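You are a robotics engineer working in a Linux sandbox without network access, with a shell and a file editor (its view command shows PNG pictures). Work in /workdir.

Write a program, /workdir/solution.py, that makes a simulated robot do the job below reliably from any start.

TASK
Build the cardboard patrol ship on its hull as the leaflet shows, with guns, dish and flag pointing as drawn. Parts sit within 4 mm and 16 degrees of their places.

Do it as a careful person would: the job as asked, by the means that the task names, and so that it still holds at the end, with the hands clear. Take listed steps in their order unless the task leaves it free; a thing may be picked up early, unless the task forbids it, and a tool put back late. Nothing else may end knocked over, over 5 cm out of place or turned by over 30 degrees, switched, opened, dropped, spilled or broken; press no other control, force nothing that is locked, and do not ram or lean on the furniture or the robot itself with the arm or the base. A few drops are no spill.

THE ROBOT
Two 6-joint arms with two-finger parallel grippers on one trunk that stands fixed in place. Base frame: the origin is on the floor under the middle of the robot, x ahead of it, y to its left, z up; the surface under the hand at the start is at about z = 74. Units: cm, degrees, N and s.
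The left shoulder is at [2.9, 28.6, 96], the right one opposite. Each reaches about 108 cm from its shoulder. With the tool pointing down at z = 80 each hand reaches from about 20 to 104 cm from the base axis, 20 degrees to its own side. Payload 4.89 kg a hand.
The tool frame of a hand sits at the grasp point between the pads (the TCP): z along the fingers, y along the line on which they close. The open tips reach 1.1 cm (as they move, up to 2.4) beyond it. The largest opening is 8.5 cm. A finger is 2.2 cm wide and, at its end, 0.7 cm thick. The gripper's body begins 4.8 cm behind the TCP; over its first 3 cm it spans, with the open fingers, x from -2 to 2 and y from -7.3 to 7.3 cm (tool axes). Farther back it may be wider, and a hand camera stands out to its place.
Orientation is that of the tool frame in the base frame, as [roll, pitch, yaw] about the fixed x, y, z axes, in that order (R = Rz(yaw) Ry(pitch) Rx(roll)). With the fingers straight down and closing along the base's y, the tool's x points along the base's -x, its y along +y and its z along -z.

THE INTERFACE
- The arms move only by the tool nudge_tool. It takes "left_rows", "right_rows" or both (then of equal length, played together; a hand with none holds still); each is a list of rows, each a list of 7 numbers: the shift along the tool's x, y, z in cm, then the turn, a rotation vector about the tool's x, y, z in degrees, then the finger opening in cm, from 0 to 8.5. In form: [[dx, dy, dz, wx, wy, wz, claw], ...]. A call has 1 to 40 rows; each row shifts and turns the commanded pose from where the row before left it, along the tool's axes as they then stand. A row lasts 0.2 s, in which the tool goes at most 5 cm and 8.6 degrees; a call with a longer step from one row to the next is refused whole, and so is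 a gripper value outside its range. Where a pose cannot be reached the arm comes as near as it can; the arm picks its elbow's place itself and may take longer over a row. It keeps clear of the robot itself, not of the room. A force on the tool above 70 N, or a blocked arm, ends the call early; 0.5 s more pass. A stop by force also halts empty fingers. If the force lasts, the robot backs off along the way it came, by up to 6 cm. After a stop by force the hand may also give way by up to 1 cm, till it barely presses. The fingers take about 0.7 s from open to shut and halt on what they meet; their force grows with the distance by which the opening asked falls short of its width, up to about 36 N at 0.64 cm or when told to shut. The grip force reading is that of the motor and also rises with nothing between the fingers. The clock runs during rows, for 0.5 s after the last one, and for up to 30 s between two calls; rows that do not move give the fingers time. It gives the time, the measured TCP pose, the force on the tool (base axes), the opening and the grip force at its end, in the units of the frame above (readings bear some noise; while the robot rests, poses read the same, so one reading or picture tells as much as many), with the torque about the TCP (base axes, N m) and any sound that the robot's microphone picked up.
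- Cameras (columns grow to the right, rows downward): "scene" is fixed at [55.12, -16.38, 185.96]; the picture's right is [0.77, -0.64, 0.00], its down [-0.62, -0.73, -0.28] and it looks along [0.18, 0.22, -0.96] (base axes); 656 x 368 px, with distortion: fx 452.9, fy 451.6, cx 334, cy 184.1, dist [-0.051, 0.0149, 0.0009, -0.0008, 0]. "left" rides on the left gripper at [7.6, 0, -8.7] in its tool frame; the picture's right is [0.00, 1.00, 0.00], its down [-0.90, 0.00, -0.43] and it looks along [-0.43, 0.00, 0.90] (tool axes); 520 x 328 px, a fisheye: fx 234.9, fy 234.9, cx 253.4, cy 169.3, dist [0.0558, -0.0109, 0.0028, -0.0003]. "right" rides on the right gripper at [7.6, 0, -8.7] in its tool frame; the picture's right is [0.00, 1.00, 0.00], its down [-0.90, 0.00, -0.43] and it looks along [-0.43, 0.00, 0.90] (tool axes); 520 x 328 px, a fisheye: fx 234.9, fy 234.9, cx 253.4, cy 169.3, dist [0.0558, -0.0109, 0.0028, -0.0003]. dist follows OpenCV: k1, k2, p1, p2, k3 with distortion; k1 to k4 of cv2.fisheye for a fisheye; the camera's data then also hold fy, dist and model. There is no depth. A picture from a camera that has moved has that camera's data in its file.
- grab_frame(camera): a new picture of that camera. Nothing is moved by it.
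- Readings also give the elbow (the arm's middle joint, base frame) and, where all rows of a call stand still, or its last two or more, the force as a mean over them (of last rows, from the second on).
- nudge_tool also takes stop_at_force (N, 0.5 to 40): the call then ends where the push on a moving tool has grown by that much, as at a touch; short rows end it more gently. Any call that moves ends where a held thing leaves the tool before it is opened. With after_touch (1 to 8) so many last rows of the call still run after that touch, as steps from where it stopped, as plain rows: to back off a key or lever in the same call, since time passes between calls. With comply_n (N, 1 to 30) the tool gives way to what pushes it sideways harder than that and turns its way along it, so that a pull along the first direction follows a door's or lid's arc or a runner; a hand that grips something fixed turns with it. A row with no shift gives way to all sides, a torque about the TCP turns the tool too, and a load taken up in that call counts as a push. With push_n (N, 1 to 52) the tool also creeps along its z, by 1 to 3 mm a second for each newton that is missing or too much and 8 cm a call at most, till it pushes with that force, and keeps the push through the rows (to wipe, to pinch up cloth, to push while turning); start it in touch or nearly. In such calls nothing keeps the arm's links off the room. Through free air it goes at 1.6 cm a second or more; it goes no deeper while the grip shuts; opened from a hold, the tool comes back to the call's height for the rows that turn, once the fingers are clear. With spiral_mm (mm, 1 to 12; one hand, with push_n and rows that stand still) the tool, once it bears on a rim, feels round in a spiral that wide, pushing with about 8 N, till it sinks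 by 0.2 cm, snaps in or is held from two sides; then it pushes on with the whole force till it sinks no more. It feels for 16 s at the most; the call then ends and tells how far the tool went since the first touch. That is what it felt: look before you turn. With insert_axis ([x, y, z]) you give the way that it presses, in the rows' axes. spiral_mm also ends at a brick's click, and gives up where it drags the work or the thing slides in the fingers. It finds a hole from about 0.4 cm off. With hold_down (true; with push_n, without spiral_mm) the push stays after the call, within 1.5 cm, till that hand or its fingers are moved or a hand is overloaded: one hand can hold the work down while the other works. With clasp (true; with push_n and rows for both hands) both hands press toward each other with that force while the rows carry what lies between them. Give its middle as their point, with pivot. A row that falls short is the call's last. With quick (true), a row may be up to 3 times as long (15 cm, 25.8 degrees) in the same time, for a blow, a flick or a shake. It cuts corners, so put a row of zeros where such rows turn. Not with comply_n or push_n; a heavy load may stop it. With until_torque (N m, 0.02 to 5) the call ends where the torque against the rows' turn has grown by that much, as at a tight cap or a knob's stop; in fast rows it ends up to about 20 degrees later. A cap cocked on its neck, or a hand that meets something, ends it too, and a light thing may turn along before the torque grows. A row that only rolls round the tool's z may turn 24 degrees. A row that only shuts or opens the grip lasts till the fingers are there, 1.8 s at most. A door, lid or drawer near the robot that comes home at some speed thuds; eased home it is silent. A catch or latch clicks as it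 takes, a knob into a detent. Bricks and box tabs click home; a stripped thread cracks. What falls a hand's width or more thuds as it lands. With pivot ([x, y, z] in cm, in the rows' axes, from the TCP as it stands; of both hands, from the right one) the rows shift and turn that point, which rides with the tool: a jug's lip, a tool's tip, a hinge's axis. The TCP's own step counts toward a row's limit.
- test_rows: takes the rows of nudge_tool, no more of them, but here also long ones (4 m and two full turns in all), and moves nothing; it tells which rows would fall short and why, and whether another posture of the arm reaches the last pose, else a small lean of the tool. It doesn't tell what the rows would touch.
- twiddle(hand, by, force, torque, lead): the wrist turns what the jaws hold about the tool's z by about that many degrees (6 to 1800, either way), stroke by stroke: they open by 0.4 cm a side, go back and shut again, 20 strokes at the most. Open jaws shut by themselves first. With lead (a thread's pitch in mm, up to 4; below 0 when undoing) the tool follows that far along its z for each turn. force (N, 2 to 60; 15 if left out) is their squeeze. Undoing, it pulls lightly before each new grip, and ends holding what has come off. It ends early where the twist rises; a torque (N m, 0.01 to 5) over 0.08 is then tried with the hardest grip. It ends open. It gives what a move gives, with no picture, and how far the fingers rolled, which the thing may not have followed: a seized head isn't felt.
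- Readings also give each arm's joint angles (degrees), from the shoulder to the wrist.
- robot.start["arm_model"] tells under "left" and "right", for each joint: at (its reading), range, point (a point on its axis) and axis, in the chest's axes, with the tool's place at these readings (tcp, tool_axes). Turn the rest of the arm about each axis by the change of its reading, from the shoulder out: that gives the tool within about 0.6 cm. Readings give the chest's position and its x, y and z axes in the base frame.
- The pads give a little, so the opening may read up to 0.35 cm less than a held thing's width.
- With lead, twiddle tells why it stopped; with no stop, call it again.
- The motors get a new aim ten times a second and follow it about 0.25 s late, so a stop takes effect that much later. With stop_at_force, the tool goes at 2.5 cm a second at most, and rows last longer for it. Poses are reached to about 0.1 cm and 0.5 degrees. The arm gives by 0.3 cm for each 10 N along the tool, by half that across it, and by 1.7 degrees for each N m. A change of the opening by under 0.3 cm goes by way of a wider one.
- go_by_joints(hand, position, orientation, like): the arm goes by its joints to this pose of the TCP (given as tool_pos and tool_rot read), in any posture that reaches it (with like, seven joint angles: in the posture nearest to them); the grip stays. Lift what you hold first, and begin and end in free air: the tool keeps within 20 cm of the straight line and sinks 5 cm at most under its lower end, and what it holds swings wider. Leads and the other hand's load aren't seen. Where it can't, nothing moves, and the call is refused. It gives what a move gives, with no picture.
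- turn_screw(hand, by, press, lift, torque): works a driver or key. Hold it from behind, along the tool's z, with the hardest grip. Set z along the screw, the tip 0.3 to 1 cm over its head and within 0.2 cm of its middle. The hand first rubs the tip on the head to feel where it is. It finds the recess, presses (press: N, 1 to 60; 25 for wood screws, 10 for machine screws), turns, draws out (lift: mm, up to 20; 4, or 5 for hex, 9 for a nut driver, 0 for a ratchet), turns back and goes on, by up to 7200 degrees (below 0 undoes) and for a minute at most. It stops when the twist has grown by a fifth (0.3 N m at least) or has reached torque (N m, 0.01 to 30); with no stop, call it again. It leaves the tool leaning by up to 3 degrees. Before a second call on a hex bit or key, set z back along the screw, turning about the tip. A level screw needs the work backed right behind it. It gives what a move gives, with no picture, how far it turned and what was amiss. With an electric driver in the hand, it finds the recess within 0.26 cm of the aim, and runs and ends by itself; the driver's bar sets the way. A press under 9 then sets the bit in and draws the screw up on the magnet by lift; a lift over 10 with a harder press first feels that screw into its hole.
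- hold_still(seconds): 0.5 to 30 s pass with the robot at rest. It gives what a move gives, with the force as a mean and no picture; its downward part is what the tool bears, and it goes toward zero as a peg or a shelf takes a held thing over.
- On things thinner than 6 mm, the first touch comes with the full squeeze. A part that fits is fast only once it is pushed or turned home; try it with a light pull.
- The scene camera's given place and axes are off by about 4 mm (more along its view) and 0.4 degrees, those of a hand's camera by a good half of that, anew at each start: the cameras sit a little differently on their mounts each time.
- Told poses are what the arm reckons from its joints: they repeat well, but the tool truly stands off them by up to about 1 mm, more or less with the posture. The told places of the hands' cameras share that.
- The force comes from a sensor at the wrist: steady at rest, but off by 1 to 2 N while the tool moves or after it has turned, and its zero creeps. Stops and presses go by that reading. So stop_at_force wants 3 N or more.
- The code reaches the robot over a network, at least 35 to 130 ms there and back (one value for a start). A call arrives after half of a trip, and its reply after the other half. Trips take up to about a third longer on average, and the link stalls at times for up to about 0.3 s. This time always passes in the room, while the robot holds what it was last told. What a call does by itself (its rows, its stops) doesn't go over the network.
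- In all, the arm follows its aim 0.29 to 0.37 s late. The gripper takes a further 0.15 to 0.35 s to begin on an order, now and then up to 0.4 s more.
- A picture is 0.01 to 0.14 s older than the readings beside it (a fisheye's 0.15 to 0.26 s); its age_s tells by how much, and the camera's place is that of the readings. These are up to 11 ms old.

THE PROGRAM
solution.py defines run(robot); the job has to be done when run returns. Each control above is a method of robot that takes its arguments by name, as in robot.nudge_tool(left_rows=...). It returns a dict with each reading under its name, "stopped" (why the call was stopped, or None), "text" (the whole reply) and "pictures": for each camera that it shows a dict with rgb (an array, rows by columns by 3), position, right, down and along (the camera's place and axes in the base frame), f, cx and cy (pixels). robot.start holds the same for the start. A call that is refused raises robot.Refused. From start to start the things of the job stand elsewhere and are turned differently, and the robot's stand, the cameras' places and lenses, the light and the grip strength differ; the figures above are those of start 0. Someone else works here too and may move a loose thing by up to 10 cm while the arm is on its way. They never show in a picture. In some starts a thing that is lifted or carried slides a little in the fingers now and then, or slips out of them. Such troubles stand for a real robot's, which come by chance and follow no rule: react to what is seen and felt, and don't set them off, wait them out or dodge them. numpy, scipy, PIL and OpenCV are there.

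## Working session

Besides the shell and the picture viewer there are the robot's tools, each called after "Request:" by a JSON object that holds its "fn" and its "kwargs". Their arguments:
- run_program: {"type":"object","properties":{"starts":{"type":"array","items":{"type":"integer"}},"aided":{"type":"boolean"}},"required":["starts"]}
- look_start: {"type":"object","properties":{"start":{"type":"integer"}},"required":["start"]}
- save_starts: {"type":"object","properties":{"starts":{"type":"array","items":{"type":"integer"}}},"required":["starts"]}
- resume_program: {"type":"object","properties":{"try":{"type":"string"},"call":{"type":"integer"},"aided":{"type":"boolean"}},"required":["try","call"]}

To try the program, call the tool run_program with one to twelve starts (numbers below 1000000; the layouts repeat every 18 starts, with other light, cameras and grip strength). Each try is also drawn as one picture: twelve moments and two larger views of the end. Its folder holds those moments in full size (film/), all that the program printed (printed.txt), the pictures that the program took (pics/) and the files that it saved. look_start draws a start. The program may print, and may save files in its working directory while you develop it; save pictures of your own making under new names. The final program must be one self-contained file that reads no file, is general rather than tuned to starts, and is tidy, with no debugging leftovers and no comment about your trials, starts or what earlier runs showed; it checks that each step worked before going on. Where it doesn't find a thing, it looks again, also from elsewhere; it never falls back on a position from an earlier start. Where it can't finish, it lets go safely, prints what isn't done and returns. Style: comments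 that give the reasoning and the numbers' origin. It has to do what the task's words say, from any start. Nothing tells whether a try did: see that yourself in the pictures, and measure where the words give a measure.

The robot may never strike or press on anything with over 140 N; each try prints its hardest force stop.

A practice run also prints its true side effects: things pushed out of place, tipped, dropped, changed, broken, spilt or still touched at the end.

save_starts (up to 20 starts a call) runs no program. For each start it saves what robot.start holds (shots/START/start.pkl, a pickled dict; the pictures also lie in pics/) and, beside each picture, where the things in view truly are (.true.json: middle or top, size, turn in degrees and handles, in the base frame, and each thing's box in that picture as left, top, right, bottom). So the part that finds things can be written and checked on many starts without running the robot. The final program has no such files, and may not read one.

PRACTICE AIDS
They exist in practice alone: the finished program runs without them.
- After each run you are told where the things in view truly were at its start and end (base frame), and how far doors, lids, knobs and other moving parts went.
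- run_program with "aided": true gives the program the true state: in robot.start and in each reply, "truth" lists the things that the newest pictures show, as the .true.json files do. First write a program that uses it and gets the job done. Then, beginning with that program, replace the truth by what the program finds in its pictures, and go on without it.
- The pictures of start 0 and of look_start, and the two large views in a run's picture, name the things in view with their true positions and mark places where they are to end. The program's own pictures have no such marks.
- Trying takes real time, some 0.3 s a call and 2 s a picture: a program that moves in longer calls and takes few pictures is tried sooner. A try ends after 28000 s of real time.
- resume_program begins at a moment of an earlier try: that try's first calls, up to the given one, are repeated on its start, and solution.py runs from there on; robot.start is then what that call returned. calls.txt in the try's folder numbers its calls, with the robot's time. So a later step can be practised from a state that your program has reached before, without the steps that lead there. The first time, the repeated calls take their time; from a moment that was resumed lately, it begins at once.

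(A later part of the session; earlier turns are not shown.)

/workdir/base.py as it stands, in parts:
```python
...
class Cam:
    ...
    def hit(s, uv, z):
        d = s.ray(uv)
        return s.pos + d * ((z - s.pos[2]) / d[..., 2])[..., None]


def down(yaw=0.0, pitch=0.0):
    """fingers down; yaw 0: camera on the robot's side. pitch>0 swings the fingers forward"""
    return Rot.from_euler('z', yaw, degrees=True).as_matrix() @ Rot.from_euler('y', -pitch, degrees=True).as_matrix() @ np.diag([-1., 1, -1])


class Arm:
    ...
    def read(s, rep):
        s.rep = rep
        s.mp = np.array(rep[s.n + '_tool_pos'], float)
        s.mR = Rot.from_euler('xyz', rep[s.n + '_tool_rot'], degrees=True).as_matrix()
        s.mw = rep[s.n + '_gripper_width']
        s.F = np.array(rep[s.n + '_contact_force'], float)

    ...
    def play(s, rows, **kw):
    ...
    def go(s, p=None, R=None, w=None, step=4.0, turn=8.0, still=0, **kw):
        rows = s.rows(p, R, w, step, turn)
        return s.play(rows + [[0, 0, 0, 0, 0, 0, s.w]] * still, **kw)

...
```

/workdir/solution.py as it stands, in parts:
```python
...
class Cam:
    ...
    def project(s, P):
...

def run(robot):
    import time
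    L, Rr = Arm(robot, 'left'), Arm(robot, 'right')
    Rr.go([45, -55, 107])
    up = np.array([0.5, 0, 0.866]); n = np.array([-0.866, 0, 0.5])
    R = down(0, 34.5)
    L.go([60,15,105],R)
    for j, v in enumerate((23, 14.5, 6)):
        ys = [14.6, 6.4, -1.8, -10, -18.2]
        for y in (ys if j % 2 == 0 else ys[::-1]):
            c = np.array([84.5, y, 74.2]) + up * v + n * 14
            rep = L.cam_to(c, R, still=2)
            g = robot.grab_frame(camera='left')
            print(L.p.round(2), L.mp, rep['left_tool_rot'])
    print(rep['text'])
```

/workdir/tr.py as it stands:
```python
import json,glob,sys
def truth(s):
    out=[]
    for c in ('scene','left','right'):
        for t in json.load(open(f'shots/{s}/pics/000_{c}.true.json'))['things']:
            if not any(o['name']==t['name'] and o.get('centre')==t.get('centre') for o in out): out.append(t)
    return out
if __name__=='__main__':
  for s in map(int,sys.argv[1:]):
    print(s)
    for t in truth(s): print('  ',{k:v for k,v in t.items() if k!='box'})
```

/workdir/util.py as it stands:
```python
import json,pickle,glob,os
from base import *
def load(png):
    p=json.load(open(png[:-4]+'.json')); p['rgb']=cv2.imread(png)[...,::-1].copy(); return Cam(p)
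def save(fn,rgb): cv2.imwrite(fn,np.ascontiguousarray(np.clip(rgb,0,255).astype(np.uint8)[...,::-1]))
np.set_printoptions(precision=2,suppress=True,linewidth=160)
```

View /workdir/tmp/leaf.png

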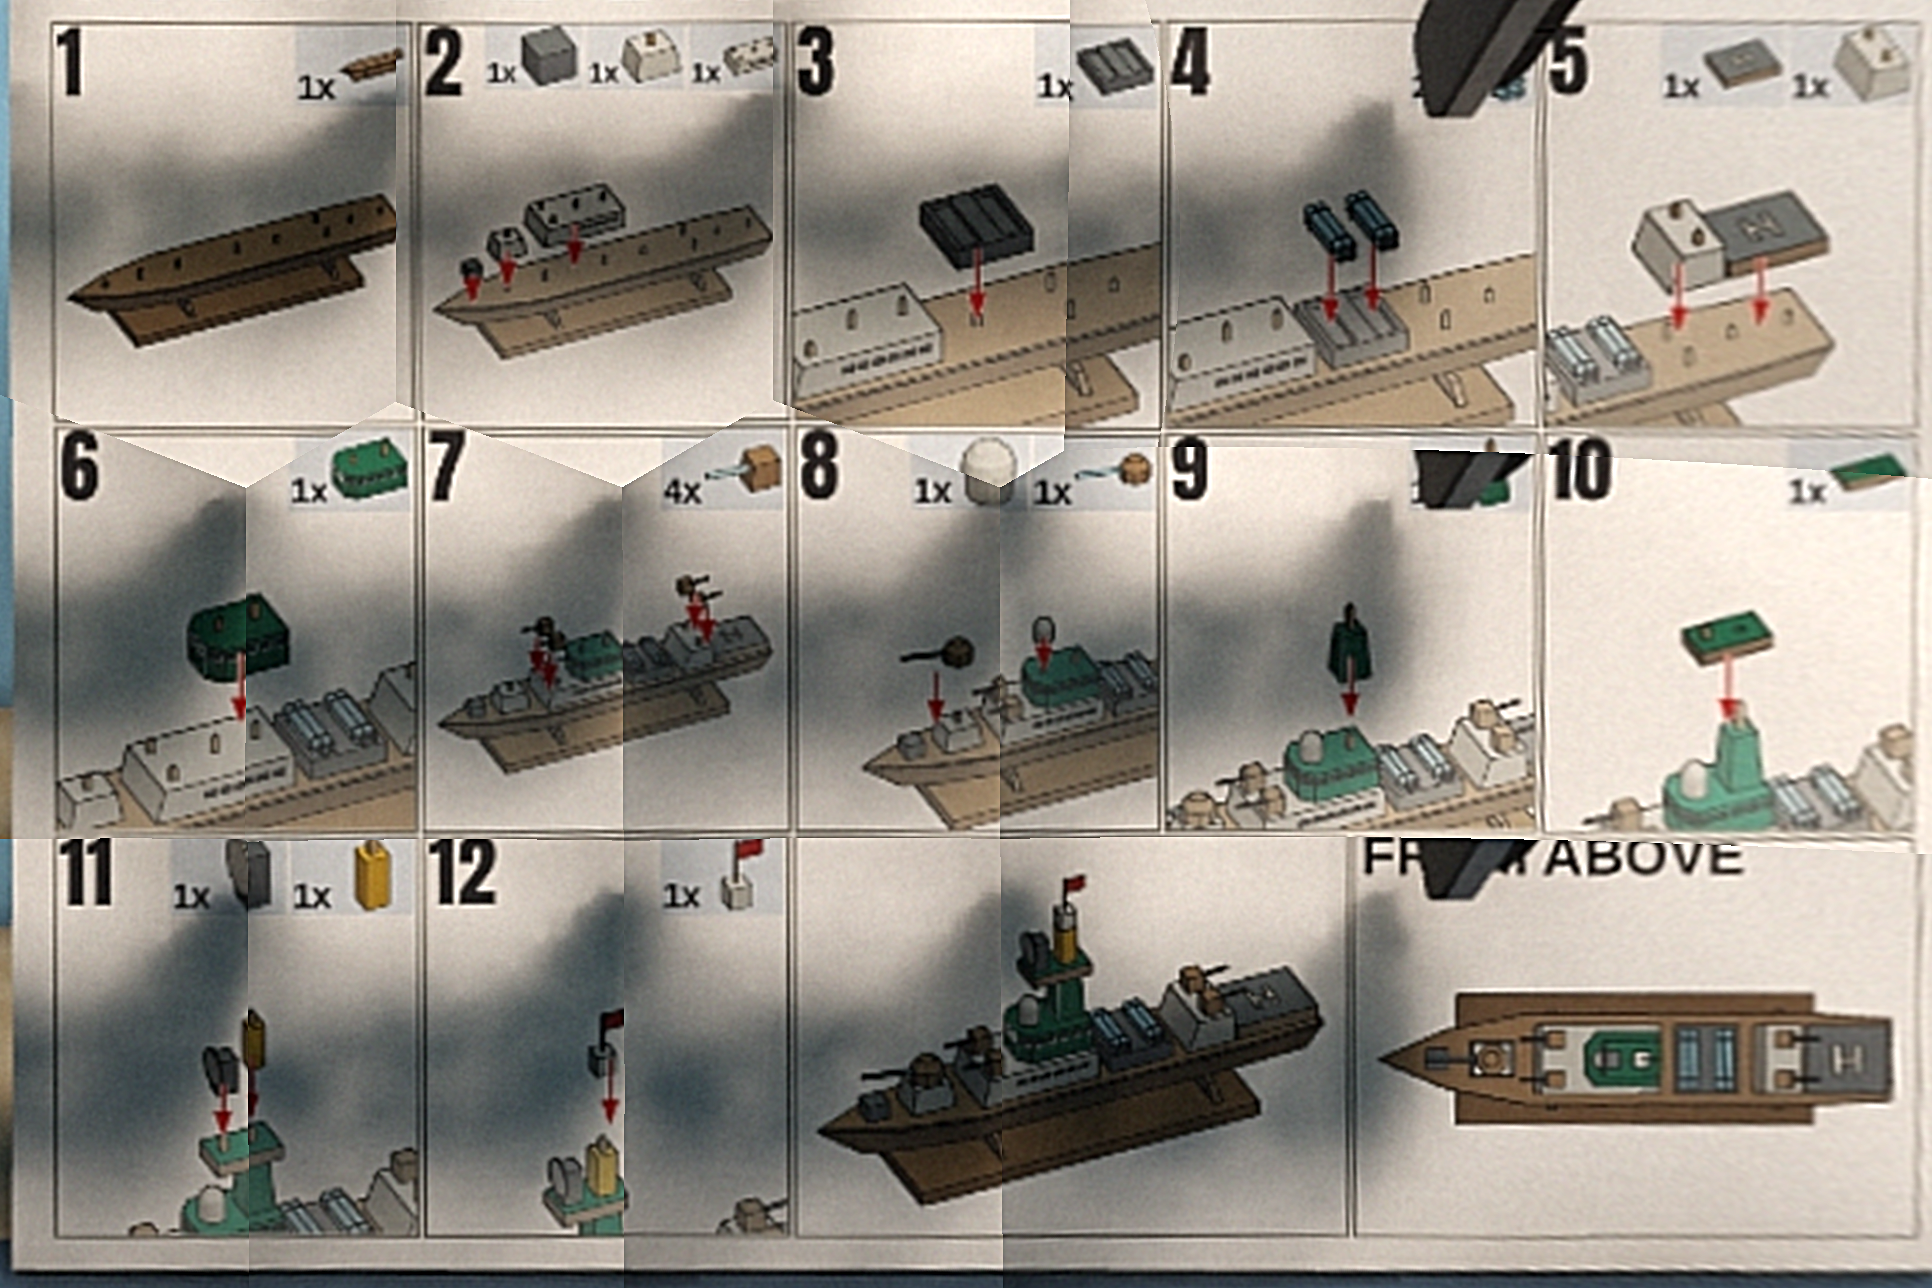

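```bash
cd /workdir
python3 -c "
from util import *
ims=[]
for s in range(18):
    c=load(f'shots/{s}/pics/000_left.png');r=load(f'shots/{s}/pics/000_right.png');sc=load(f'shots/{s}/pics/000_scene.png')
    d=pickle.load(open(f'shots/{s}/start.pkl','rb'))
    R=Rot.from_euler('xyz',d['left_tool_rot'],degrees=True).as_matrix()
    print(s,c.f,c.c,r.f[0],R.T@(c.pos-d['left_tool_pos']),R.T@c.R[2],sc.pos,sc.f[0],d['left_tool_pos'],d['right_tool_pos'],d['chest position'][2])
    ims.append(c.rgb)
save('tmp/a.png',np.vstack([np.hstack(ims[1+3*r:4+3*r]) for r in range(3)]))
"
```

```text
0 [234.9 234.9] [253.4 169.3] 234.9 [ 7.63 -0.1  -8.87] [-0.43 -0.    0.9 ] [ 55.12 -16.38 185.96] 452.9 [53.35, 17.31, 110.48] [56.23, -26.16, 107.12] 96.01
1 [234.9 234.9] [253.4 169.3] 234.9 [ 7.54 -0.09 -8.79] [-0.43 -0.    0.9 ] [ 37.12  32.18 179.44] 421.5 [52.93, 28.11, 105.79] [51.8, -21.43, 108.67] 95.99
2 [234.9 234.9] [253.4 169.3] 234.9 [ 7.64  0.11 -8.82] [-0.43 -0.    0.9 ] [ 43.41 -13.48 175.34] 406.5 [56.29, 22.57, 100.77] [54.03, -31.32, 103.59] 95.99
3 [234.9 234.9] [253.4 169.3] 234.9 [ 7.53 -0.1  -8.82] [-0.43 -0.    0.9 ] [ 43.03  -4.36 184.57] 369.1 [55.15, 10.07, 104.31] [63.78, -33.53, 109.38] 96.0
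4 [234.9 234.9] [253.4 169.3] 234.9 [ 7.47  0.02 -8.86] [-0.43  0.    0.9 ] [ 42.03 -16.39 175.17] 473.5 [62.13, 23.55, 104.47] [55.65, -31.4, 103.83] 95.98
5 [234.9 234.9] [253.4 169.3] 234.9 [ 7.65  0.09 -8.81] [-0.43  0.    0.9 ] [ 38.16 -17.8  176.29] 394.3 [53.31, 17.26, 109.51] [49.87, -33.18, 103.52] 96.0
6 [234.9 234.9] [253.4 169.3] 234.9 [ 7.64  0.14 -8.88] [-0.43 -0.    0.9 ] [ 42.3   -3.22 179.53] 433.3 [55.57, 34.39, 101.82] [58.22, -17.39, 105.62] 95.99
7 [234.9 234.9] [253.4 169.3] 234.9 [ 7.51  0.08 -8.79] [-0.43  0.    0.9 ] [ 54.72 -10.7  180.25] 455.2 [54.58, 12.69, 110.6] [54.41, -39.2, 100.39] 95.98
8 [234.9 234.9] [253.4 169.3] 234.9 [ 7.45 -0.1  -8.84] [-0.43  0.    0.9 ] [ 52.92  -4.89 175.79] 432.1 [51.6, 21.99, 111.14] [53.63, -16.27, 108.98] 96.0
9 [234.9 234.9] [253.4 169.3] 234.9 [ 7.7  -0.02 -8.86] [-0.43 -0.    0.9 ] [ 50.77  73.51 147.27] 388.5 [54.23, 27.48, 106.91] [65.76, -29.58, 101.23] 95.98
10 [234.9 234.9] [253.4 169.3] 234.9 [ 7.47 -0.09 -8.84] [-0.43  0.    0.9 ] [ 36.18  -8.01 204.73] 481.6 [64.61, 22.86, 102.22] [63.73, -23.69, 108.71] 95.98
11 [234.9 234.9] [253.4 169.3] 234.9 [ 7.67 -0.1  -8.83] [-0.43 -0.    0.9 ] [ 40.07 -11.07 179.14] 458.3 [52.73, 19.02, 107.04] [52.05, -30.97, 107.01] 95.99
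12 [234.9 234.9] [253.4 169.3] 234.9 [ 7.46 -0.04 -8.87] [-0.43 -0.    0.9 ] [ 42.56 -11.52 181.28] 393.4 [54.43, 13.43, 104.0] [69.85, -38.06, 104.42] 95.98
13 [234.9 234.9] [253.4 169.3] 234.9 [ 7.68 -0.03 -8.81] [-0.43  0.    0.9 ] [ 42.74   2.72 180.15] 436.1 [55.53, 8.08, 102.72] [64.73, -38.59, 107.44] 96.0
14 [234.9 234.9] [253.4 169.3] 234.9 [ 7.46  0.08 -8.86] [-0.43 -0.    0.9 ] [ 38.11 -11.34 183.22] 420.4 [63.47, 24.99, 110.98] [63.57, -25.48, 101.17] 95.99
15 [234.9 234.9] [253.4 169.3] 234.9 [ 7.48  0.11 -8.84] [-0.43  0.    0.9 ] [ 31.39 -21.76 206.55] 481.6 [57.52, 25.9, 102.88] [54.56, -13.19, 105.81] 96.01
16 [234.9 234.9] [253.4 169.3] 234.9 [ 7.42  0.   -8.85] [-0.43  0.    0.9 ] [ 37.62 -14.79 175.21] 453.2 [58.75, 15.12, 109.09] [49.49, -34.24, 100.6] 96.01
17 [234.9 234.9] [253.4 169.3] 234.9 [ 7.51 -0.11 -8.86] [-0.43  0.    0.9 ] [ 31.39  71.03 138.22] 456.4 [54.24, 14.24, 105.62] [61.06, -39.25, 105.91] 96.01
```

View /workdir/tmp/a.png

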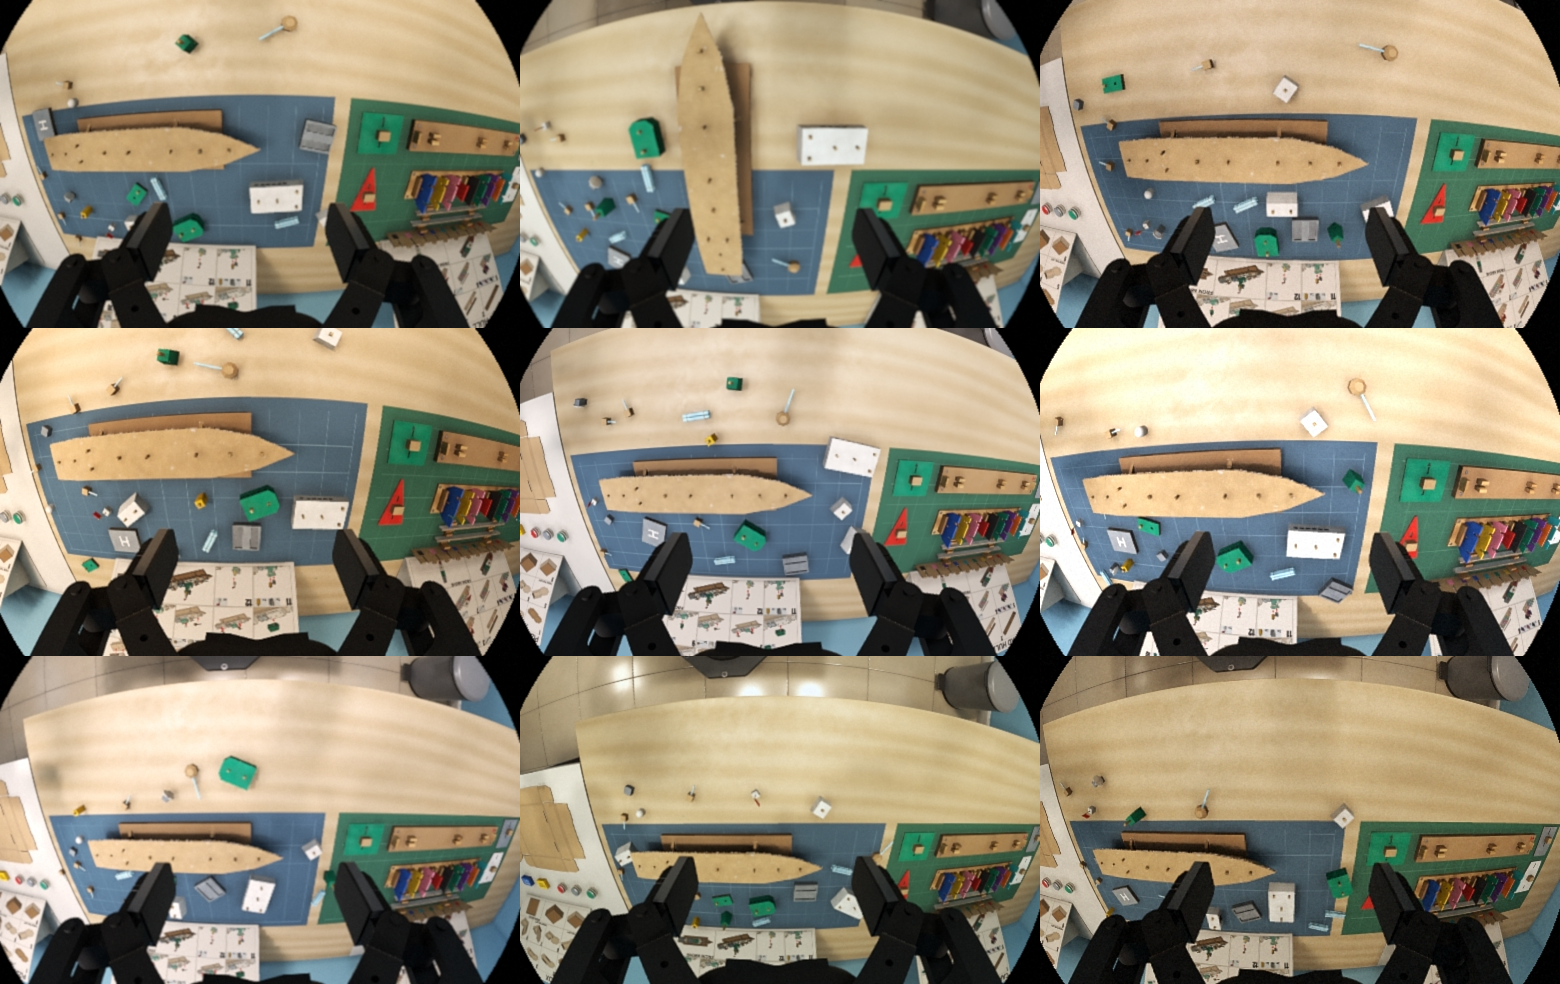

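```bash
cd /workdir; cat >> base.py <<'E'


class Kin:
    """closed-form IK of the arm (elbow up, wrist as at the start)"""
    def __init__(s, robot_start, name):
        m = robot_start['arm_model'][name]
        s.m = m
        org = np.array(robot_start['chest position'], float)
        s.pt = np.array(m['point'], float) + org
        s.ax = np.array(m['axis'], float)
        s.tcp = np.array(m['tcp'], float) + org
        s.R0 = np.array(m['tool_axes'], float).T
        s.at = np.array(m['at'], float)
        s.lim = np.array(m['range'], float)
        n = s.ax[1]
        flat = lambda v: v - n * (v @ n)
        s.base = s.pt[0]
        s.upper = np.linalg.norm(flat(s.pt[3] - s.pt[1]))
        s.fore = np.linalg.norm(flat(s.pt[4] - s.pt[3]))
        s.wrist = np.linalg.norm(flat(s.pt[5] - s.pt[4]) + 0) 
        z = s.R0[:, 2]
        s.hand = (s.tcp - s.pt[5]) @ z
        W = s.tcp - z * s.hand
        s.side = (W - s.base) @ n
        s.wrist = np.linalg.norm(flat(W - s.pt[4]))
        s.zero = None
        s.zero = s.raw(s.tcp, s.R0)

    def fk(s, q):
        p, R = s.tcp.copy(), s.R0.copy()
        for i in range(6, -1, -1):
            if i == 2: continue
            T = Rot.from_rotvec(s.ax[i] / np.linalg.norm(s.ax[i]) * math.radians(q[i] - s.at[i])).as_matrix()
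            p = s.pt[i] + T @ (p - s.pt[i]); R = T @ R
        return p, R

    def raw(s, p, R):
        z = R[:, 2]
        W = p - z * s.hand - s.base
        r = math.hypot(W[0], W[1])
        if r <= abs(s.side): return None
        az = math.atan2(W[1], W[0]) - math.asin(s.side / r)
        out = np.array([math.cos(az), math.sin(az), 0]); n = np.array([-out[1], out[0], 0])
        a5 = np.cross(z, n); a5 /= np.linalg.norm(a5)
        J = W - a5 * s.wrist
        x, h = J @ out, J[2]
        c = (x * x + h * h - s.upper ** 2 - s.fore ** 2) / (2 * s.upper * s.fore)
        if abs(c) > 1: return None
        el = math.acos(c)
        sh = math.atan2(x, h) - math.atan2(s.fore * math.sin(el), s.upper + s.fore * c)
        w1 = sh + el + math.atan2(a5[2], a5 @ out)
        w2 = math.asin(z @ n)
        w3 = math.atan2(R[:, 1] @ a5, -R[:, 0] @ a5)
        return np.degrees([az, sh, 0, el, w1, w2, w3])

    def ik(s, p, R):
        r = s.raw(np.asarray(p, float), R)
        if r is None: return None
        g = s.ax[0][2]
        return s.at + (r - s.zero) * [g, 1, 0, 1, 1, -g, g]
E
python3 -c "
from util import *
d=pickle.load(open('shots/16/start.pkl','rb'))
for n in ('left','right'):
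  K=Kin(d,n);print(K.upper,K.fore,K.wrist,K.hand,K.side,K.zero,K.at)
  for p,R in (([86.42,-6.62,83.47],down(0,34.8)),([95,-6.3,98.25],down(0,34.7)),([60,10,80],down(50,20)),([103.55,14.87,98.9],down(0,32.5))):
    q=K.ik(p,R);print(q)
    if q is not None: pp,RR=K.fk(q);print('  ',pp-p,abs(RR-R).max())
# finger silhouettes across starts
for s in range(18):
  o=[]
  for n in ('left','right'):
    c=load(f'shots/{s}/pics/000_{n}.png');g=c.rgb.max(2)<45
    n_,lab=cv2.connectedComponents(cv2.morphologyEx(g.astype(np.uint8),cv2.MORPH_OPEN,np.ones((5,5))));m=lab==lab[230,150];ys,xs=np.nonzero(m[:230,120:200]);m=lab==lab[230,345];ys2,xs2=np.nonzero(m[:230,300:400])
    o+=[ys.min(),xs.max()+120,ys2.min(),xs2.min()+300]
  print(s,np.array(o))
"
```

```text
42.49658666214058 39.204581353330184 9.998155086665866 24.204849000000014 -13.396238035505128 [-13.93  11.79   0.    84.54  96.41  -0.03 -13.93] [13.93 11.79  0.   84.53 96.41 89.97 13.93]
[ 26.78  62.7    0.    53.69 148.21 104.9   22.5 ]
   [-0. -0.  0.] 2.1185319185265405e-05
[ 24.09  77.08   0.     2.19 111.57 103.43  20.17]
   [ 0. -0.  0.] 1.9240732868020334e-05
[ 25.74  34.77   0.   103.07 142.97 109.36  74.86]
   [-0.  0. -0.] 2.0943820715380035e-05
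[  9.11  72.01   0.    10.88 115.06  94.88   7.7 ]
   [ 0. -0.  0.] 7.700086025189797e-06
42.5029316503879 39.2063215518662 10.000750893480983 24.21148600000001 13.40287332512216 [ -7.54  -6.38   0.   116.4  109.97  -0.02  -7.49] [ -7.55  -6.38   0.   116.4  109.97  90.02  -7.5 ]
[ 17.73  53.85   0.    72.53 159.88 100.01  14.71]
   [ 0. -0. -0.] 1.1575644613913109e-05
[ 16.12  56.14   0.    44.27 134.03  99.09  13.36]
   [ 0. -0. -0.] 1.1156983687997655e-05
[ 31.57  42.15   0.    93.5  154.7   83.79 -17.39]
   [-0. -0. -0.] 4.38193471463677e-06
None
0 [  0 199 208 334 207 172 208 329]
1 [204 171 206 326   0 199 213 341]
2 [  0 199 210 334   0 199   0 300]
3 [  0 199 209 326   0 199 209 333]
4 [  0 199 202 333   0 199   0 300]
5 [206 171 207 330   0 199   0 300]
6 [208 170 214 335   0 199 206 332]
7 [  0 199 207 335 207 172 208 327]
8 [  0 199 201 332   0 199 208 332]
9 [207 173 208 329   0 199 202 337]
10 [200 170 201 325 207 176 205 331]
11 [  0 199 206 332 203 174 203 329]
12 [  0 199 207 334   0 199 202 335]
13 [  0 199 205 327   0 199 207 333]
14 [  0 199 213 325   0 199 209 335]
15 [  0 199 208 331   0 199 206 325]
16 [  0 199 223 337 208 171   0 300]
17 [  0 199 206 332 200 172 203 331]
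```

```bash
cd /workdir; cat > plan_photo.py <<'E'
from util import *
from tr import truth
S=16
d=pickle.load(open(f'shots/{S}/start.pkl','rb'))
K={n:Kin(d,n) for n in ('left','right')}
c=load('shots/16/pics/000_scene.png')
f=lambda p:(np.array(p)-[0,1104]+.5)/1.5-.5
ex=c.hit(f([(591,1327),(670,1438),(631,1454),(435,1492),(682,1493)]),75.3)
T=truth(S)+[dict(name='helipad',centre=[*ex[0][:2],74.7],size=[7.5,7.5,1.5],yaw=0)]+[dict(name='gun',centre=[*e[:2],74.8],size=[4,4,2],yaw=0) for e in ex[1:]]
print(ex)
pts=[[x,y*s,z] for s in(-1,1) for x in(-1.2,1.2) for y,z in((4.2,1.1),(5,1.1),(4.2,-1),(5.6,-1),(4.2,-3),(7.3,-4),(7.3,-7),(2,-5))]+[[7.6+a,b,-8.8+cz] for a in(-2.2,2.2) for b in(-2.2,2.2) for cz in(-3,1.2)]+[[6.5*math.cos(a),6.5*math.sin(a),z] for a in np.arange(8)*.785 for z in(-13,-20,-28)]
pts=np.array(pts)
def clear(p,R):
    P=p+pts@R.T
    if P[:,2].min()<75.2: return False
    for t in T:
        q=(P-t['centre'])@Rot.from_euler('z',t['yaw'],degrees=True).as_matrix()
        if (abs(q)<np.array(t['size'])/2+1.3).all(1).any(): return False
    if (((P-[84.5,0,74.2])@[-.866,0,.5]<2)&(P[:,1]<22)&(P[:,1]>-26)).any(): return False
    if ((P[:,1]>36)&(P[:,2]<82)).any(): return False
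    return True
plan={'left':[],'right':[]}
targets=[(t['name'],np.array(t['centre']),max(t['size'])) for t in T[1:20]]+[('hull',np.array([58.5,y,80.3]),10) for y in(-19,-9,2,12)]
for name,ctr,sz in targets:
    n='left' if ctr[1]>-1 else 'right'
    row=[]
    for yaw,pitches in [(y,(35,25,15,5)) for y in(-150,-90,-30,30,90,150)]+[(0,(-25.5,-15))]:
        best=None
        for dist in np.arange(max(7.5,sz*1.1),19,.5):
            for pitch in pitches:
                R=down(yaw,pitch);al=R@[-.431,0,.902]
                p=ctr-al*dist-R@[7.56,0,-8.84]
                q=K[n].ik(p,R)
                if q is None or q[3]<20 or q[3]>150 or K[n].ik([p[0],p[1],93],R) is None or not clear(p,R): continue
                if abs((q[6]+180)%360-180)>170: continue
                best=(round(float((q[6]+180)%360-180)),[round(float(v),2) for v in p],yaw,pitch,float(dist),name);break
            if best:break
        if best: row.append(best)
    row.sort(reverse=len(plan[n])%2==1)
    plan[n].append(row);print(name,n,[(r[2],r[3],r[4]) for r in row])
open('solution.py','w').write(open('base.py').read()+'\nPLAN='+repr(plan)+'''
def run(robot):
    A = {n: Arm(robot, n) for n in ('left', 'right')}
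    A['right'].go([45, -62, 105])
    for n in ('left', 'right'):
        a = A[n]; yaw0 = 0
        for row in PLAN[n]:
            for q6, p, yaw, pitch, dist, name in row:
                az = math.degrees(math.atan2(p[1] - (28 if n == 'left' else -28), p[0] - 6))
                yaw = min((yaw - 360, yaw, yaw + 360), key=lambda y: abs((y - az) * (1 if n == 'left' else -1) - q6))
                R = down(yaw, pitch); h = max(90, p[2])
                rows = a.rows([a.p[0], a.p[1], max(a.p[2], 90)])
                rows += a.rows((a.p + [p[0], p[1], h]) / 2, down((yaw + yaw0) / 2, pitch))
                rows += a.rows([p[0], p[1], h], R) + a.rows(p, step=3) + [[0] * 6 + [8.5]] * 3
                a.play(rows); yaw0 = yaw
                robot.grab_frame(camera=n)
                print(n, name, yaw, pitch, (a.mp - p).round(2))
                if np.linalg.norm(a.mp - p) > .5: a.p, a.R = a.mp.copy(), a.mR.copy()
        a.go([a.p[0], a.p[1], 100]); a.go(R=down(yaw0 / 2)); a.go([45, 62 if n == 'left' else -62, 105], down())
''')
E
python3 plan_photo.py
```

```text
[[ 78.97 -16.48  75.3 ]
 [ 65.34 -32.59  75.3 ]
 [ 61.2  -27.59  75.3 ]
 [ 47.05  -1.62  75.3 ]
 [ 57.83 -36.23  75.3 ]]
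deckhouse left [(-150, 15, 14.66), (-90, 15, 14.66), (-30, 15, 14.66), (0, -15, 15.66), (30, 15, 14.66), (90, 15, 14.66), (150, 5, 14.66)]
bridge left [(150, 15, 15.0), (30, 5, 15.0), (0, -25.5, 15.0), (-30, 5, 15.0), (-150, 15, 15.0)]
mast tower left [(-150, 35, 16.5), (-90, 35, 10.5), (-30, 35, 16.5), (0, -15, 18.0), (30, 5, 17.5), (90, 5, 9.0), (150, 5, 9.0)]
mast platform right [(150, 35, 11.0), (90, 35, 10.0), (30, 35, 10.5), (0, -15, 12.5), (-30, 25, 10.5), (-90, 35, 13.5), (-150, 35, 10.5)]
mast right [(-90, 35, 8.0), (-30, 35, 11.5), (0, -15, 14.0), (30, 35, 10.0), (90, 35, 14.0), (150, 35, 7.5)]
radar dish right [(150, 35, 12.5), (90, 35, 12.5), (30, 35, 12.5), (0, -15, 14.5), (-30, 15, 13.5), (-90, 15, 12.5), (-150, 15, 13.5)]
red flag right [(-90, 35, 14.0), (-30, 35, 9.0), (0, -15, 13.0), (30, 35, 11.0), (90, 15, 15.0), (150, 15, 13.0)]
radome right [(150, 25, 16.5), (90, 35, 11.5), (30, 15, 16.0), (0, -15, 17.0), (-30, 15, 16.0), (-90, 35, 9.5)]
gun platform left [(90, 15, 13.5), (30, 35, 10.0), (0, -15, 12.0), (-30, 35, 10.0), (-90, 15, 13.5), (-150, 5, 10.5)]
main gun left [(-150, 5, 11.589999999999993), (-90, 25, 15.089999999999987), (-30, 5, 11.589999999999993), (0, -15, 14.58999999999999), (30, 35, 13.58999999999999), (90, 5, 15.589999999999986), (150, 25, 12.589999999999993)]
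anchor locker right [(-150, 35, 12.5), (-30, 5, 16.0), (0, -15, 16.5), (30, 5, 13.5), (150, 15, 16.0)]
tube cradle left [(150, 5, 13.5), (90, 35, 15.5), (30, 25, 13.5), (0, -15, 14.5), (-30, 25, 13.5), (-90, 35, 15.5), (-150, 5, 13.5)]
tube bundle left [(-150, 25, 15.0), (-90, 15, 14.5), (-30, 15, 14.0), (0, -15, 16.5), (30, 15, 16.0), (90, 15, 14.5)]
tube bundle left [(150, 5, 13.5), (90, 25, 15.0), (30, 25, 13.5), (-30, 25, 13.5), (-90, 25, 15.0), (-150, 5, 13.5)]
hangar right [(150, 5, 14.5), (90, 35, 9.0), (30, 5, 14.5), (0, -15, 15.0), (-30, 5, 14.5), (-90, 35, 9.0), (-150, 5, 14.5)]
helipad right [(-150, 5, 13.25), (-90, 25, 14.25), (-30, 25, 13.25), (0, -15, 14.75), (30, 25, 13.25), (90, 25, 14.25), (150, 5, 13.25)]
gun right [(150, 35, 12.0), (90, 35, 14.0), (30, 15, 13.5), (0, -15, 13.0), (-30, 25, 12.5), (-90, 15, 13.0), (-150, 15, 13.5)]
gun right [(-90, 15, 15.0), (30, 35, 18.5), (90, 25, 13.0), (150, 35, 17.0)]
gun right [(150, 5, 17.0), (30, 25, 13.0), (0, -15, 14.0), (-30, 35, 16.0)]
hull right [(-150, 25, 13.5), (-90, 25, 13.5), (-30, 25, 13.5), (0, -15, 14.5), (30, 25, 13.5), (90, 25, 13.5), (150, 25, 13.5)]
hull right [(150, 25, 13.5), (90, 25, 13.5), (30, 25, 13.5), (0, -15, 14.5), (-30, 25, 13.5), (-90, 25, 13.5), (-150, 5, 13.5)]
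hull left [(-150, 25, 13.5), (-90, 25, 13.5), (-30, 25, 13.5), (0, -15, 14.5), (30, 25, 13.5), (90, 25, 13.5)]
hull left [(150, 25, 13.5), (90, 25, 13.5), (30, 25, 13.5), (0, -15, 14.5), (-30, 25, 13.5), (-90, 25, 13.5), (-150, 25, 13.5)]
```

Request:
{"fn": "run_program", "kwargs": {"starts": [16]}}

```text
start 16: the program ran to its end; ended at 650 s after 295 calls; force stops 0; side effects: none; picture: runs/004_start16/film.png
truly, at the start (base frame, cm): model hull middle [58.5, -2.0, 77.6], turned -90.0 degrees; deckhouse middle [81.5, 25.8, 75.8], turned 177.0 degrees; bridge middle [69.0, 13.3, 75.9], turned -64.0 degrees; mast tower middle [55.4, 24.6, 77.1], turned 90.0 degrees; mast platform middle [72.9, -30.1, 75.0], turned -12.0 degrees; mast middle [38.3, -9.3, 76.1], turned 94.0 degrees; radar dish middle [58.2, -30.9, 75.6], turned -16.0 degrees; red flag middle [44.8, -8.4, 76.2], turned -112.0 degrees; radome middle [39.7, -14.0, 75.1], turned -76.0 degrees; gun platform middle [45.5, 9.5, 75.6], turned 119.0 degrees; main gun middle [71.0, 29.9, 74.9], turned -4.0 degrees; anchor locker middle [69.8, -10.9, 74.7], turned 96.0 degrees; tube cradle middle [78.2, 11.8, 74.7], turned -79.0 degrees; tube bundle middle [71.0, 3.7, 74.7], turned -157.0 degrees; tube bundle middle [79.3, 4.4, 74.7], turned 79.0 degrees; hangar middle [73.5, -5.0, 75.8], turned 18.0 degrees
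truly, at the end (base frame, cm): model hull middle [58.5, -2.0, 77.6], turned -90.0 degrees; deckhouse middle [81.5, 25.8, 75.8], turned 177.0 degrees; bridge middle [69.0, 13.3, 75.9], turned -64.0 degrees; mast tower middle [55.4, 24.6, 77.1], turned 90.0 degrees; mast platform middle [72.9, -30.1, 75.0], turned -12.0 degrees; mast middle [38.3, -9.3, 76.1], turned 94.0 degrees; radar dish middle [58.2, -30.9, 75.6], turned -16.0 degrees; red flag middle [44.8, -8.4, 76.2], turned -112.0 degrees; radome middle [39.7, -14.0, 75.1], turned -76.0 degrees; gun platform middle [45.5, 9.5, 75.6], turned 119.0 degrees; main gun middle [71.0, 29.9, 74.9], turned -4.0 degrees; anchor locker middle [69.8, -10.9, 74.7], turned 96.0 degrees; tube cradle middle [78.2, 11.8, 74.7], turned -79.0 degrees; tube bundle middle [71.0, 3.7, 74.7], turned -157.0 degrees; tube bundle middle [79.3, 4.4, 74.7], turned 79.0 degrees; hangar middle [73.5, -5.0, 75.8], turned 18.0 degrees
.   -0.21  0.13]
right radar dish -30 15 [ 0.05 -0.17  0.1 ]
right radar dish -90 15 [ 0.   -0.24  0.14]
right radar dish -150 15 [ 0.01 -0.2   0.1 ]
right red flag -90 35 [-0.03 -0.19  0.08]
right red flag -30 35 [-0.03 -0.25  0.12]
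right red flag 0 -15 [ 0.02 -0.16  0.1 ]
right red flag 30 35 [ 0.02 -0.21  0.1 ]
right red flag 90 15 [-0.01 -0.24  0.11]
right red flag 150 15 [ 0.   -0.19  0.1 ]
right radome 150 25 [ 0.   -0.21  0.11]
right radome 90 35 [ 0.02 -0.2   0.08]
right radome 30 15 [ 0.02 -0.21  0.11]
right radome 0 -15 [ 0.06 -0.21  0.1 ]
right radome -30 15 [ 0.02 -0.23  0.16]
right radome -90 35 [ 0.07 -0.22  0.16]
right anchor locker -150 35 [ 0.   -0.22  0.1 ]
right anchor locker -30 5 [-0.02 -0.17  0.16]
right anchor locker 0 -15 [-0.01 -0.2   0.12]
right anchor locker 30 5 [-0.09 -0.22  0.16]
right anchor locker 150 15 [-0.05 -0.2   0.16]
right hangar 150 5 [-0.01 -0.14  0.15]
right hangar 90 35 [-0.05 -0.16  0.16]
right hangar 30 5 [-0.01 -0.14  0.15]
right hangar 0 -15 [-0.01 -0.11  0.1 ]
right hangar -30 5 [-0.01 -0.16  0.09]
right hangar -90 35 [-0.03 -0.19  0.07]
right hangar -150 5 [-0.06 -0.17  0.09]
right helipad -150 5 [-0.08 -0.14  0.09]
right helipad -90 25 [-0.1  -0.19  0.08]
right helipad -30 25 [-0.07 -0.14  0.09]
right helipad 0 -15 [-0.06 -0.14  0.06]
right helipad 30 25 [-0.06 -0.17  0.12]
right helipad 90 25 [-0.04 -0.18  0.02]
right helipad 150 5 [-0.04 -0.17  0.01]
right gun 150 35 [-0.04 -0.22  0.11]
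right gun 90 35 [-0.01 -0.13  0.09]
right gun 30 15 [-0.05 -0.15  0.07]
right gun 0 -15 [-0.03 -0.18  0.08]
right gun -30 25 [-0.1  -0.15  0.07]
right gun -90 15 [-0.08 -0.17  0.04]
right gun -150 15 [-0.05 -0.18  0.07]
right gun -90 15 [-0.08 -0.21  0.05]
right gun 30 35 [ 0.   -0.19  0.01]
right gun 90 25 [-0.01 -0.23  0.04]
right gun 150 35 [-0.06 -0.21  0.04]
right gun 150 5 [-0.02 -0.18 -0.1 ]
right gun 30 25 [ 0.02 -0.19 -0.1 ]
right gun 0 -15 [ 0.01 -0.18 -0.1 ]
right gun -30 35 [-0.02 -0.21 -0.11]
right hull -150 25 [-0.01 -0.23 -0.01]
right hull -90 25 [-0.04 -0.19 -0.07]
right hull -30 25 [ 0.   -0.19 -0.02]
right hull 0 -15 [-0.03 -0.18 -0.02]
right hull 30 25 [-0.05 -0.22 -0.05]
right hull 90 25 [-0.05 -0.22 -0.04]
right hull 150 25 [ 0.   -0.23 -0.01]
right hull 150 25 [-0.01 -0.16 -0.07]
right hull 90 25 [ 0.04 -0.21 -0.06]
right hull 30 25 [-0.03 -0.23 -0.12]
right hull 0 -15 [-0.03 -0.2  -0.08]
right hull -30 25 [-0.06 -0.18 -0.07]
right hull -90 25 [ 0.01 -0.18 -0.12]
right hull -150 5 [-0.04 -0.2  -0.1 ]
```

```bash
cd /workdir; cat >> util.py <<'E'
def vgrid(c,ctr,half,n=280):
    ctr=np.array(ctr,float);d=ctr-c.pos;d/=np.linalg.norm(d)
    r=np.cross(d,[0,0,1.]); r=r/np.linalg.norm(r) if np.linalg.norm(r)>.1 else -c.R[0]
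    dn=np.cross(d,r);t=(np.arange(n)+.5)/n*2-1
    return ctr+half*(t[None,:,None]*r+t[:,None,None]*dn),(d,r,dn)
def crop(c,ctr,half,n=280,gamma=.8):
    uv=c.project(vgrid(c,ctr,half,n)[0]).astype(np.float32)
    o=cv2.remap(c.rgb,uv[...,0],uv[...,1],cv2.INTER_CUBIC)
    return (255*(o/255.)**gamma).astype(np.uint8)
def tile(rows):
    w=max(map(len,rows));z=np.zeros_like(rows[0][0])
    return np.vstack([np.hstack(list(r)+[z]*(w-len(r))) for r in rows])
E
cat > ph.py <<'E'
from util import *
ns={};exec(open('runs/004_start16/solution.py').read(),ns)
fs=[f for f in sorted(glob.glob('runs/004_start16/pics/*t.png')) if '/000_' not in f]
G=[];i=0
for n in('left','right'):
    for row in ns['PLAN'][n]:
        q6,p,yaw,pitch,dist,name=row[0];R=down(yaw,pitch)
        G.append(dict(name=name,hand=n,ctr=p+R@[7.56,0,-8.84]+R@[-.431,0,.902]*dist,files=fs[i:i+len(row)]));i+=len(row)
if __name__=='__main__':
  H={'deckhouse':6.8,'bridge':4.2,'mast tower':3.4,'mast platform':3.2,'mast':2.4,'radar dish':2.2,'red flag':2.6,'radome':1.8,'gun platform':2.8,'main gun':4,'anchor locker':1.8,'tube cradle':4.3,'tube bundle':3,'hangar':4.2,'helipad':5.4,'gun':3.8,'hull':8}
  rows=[[crop(load(f),g['ctr'],H[g['name']],260) for f in g['files']] for g in G]
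  for k in range(4): save(f'tmp/p{k}.png',tile(rows[6*k:6*k+6]))
E
python3 ph.py
```

```text
(no output)
```

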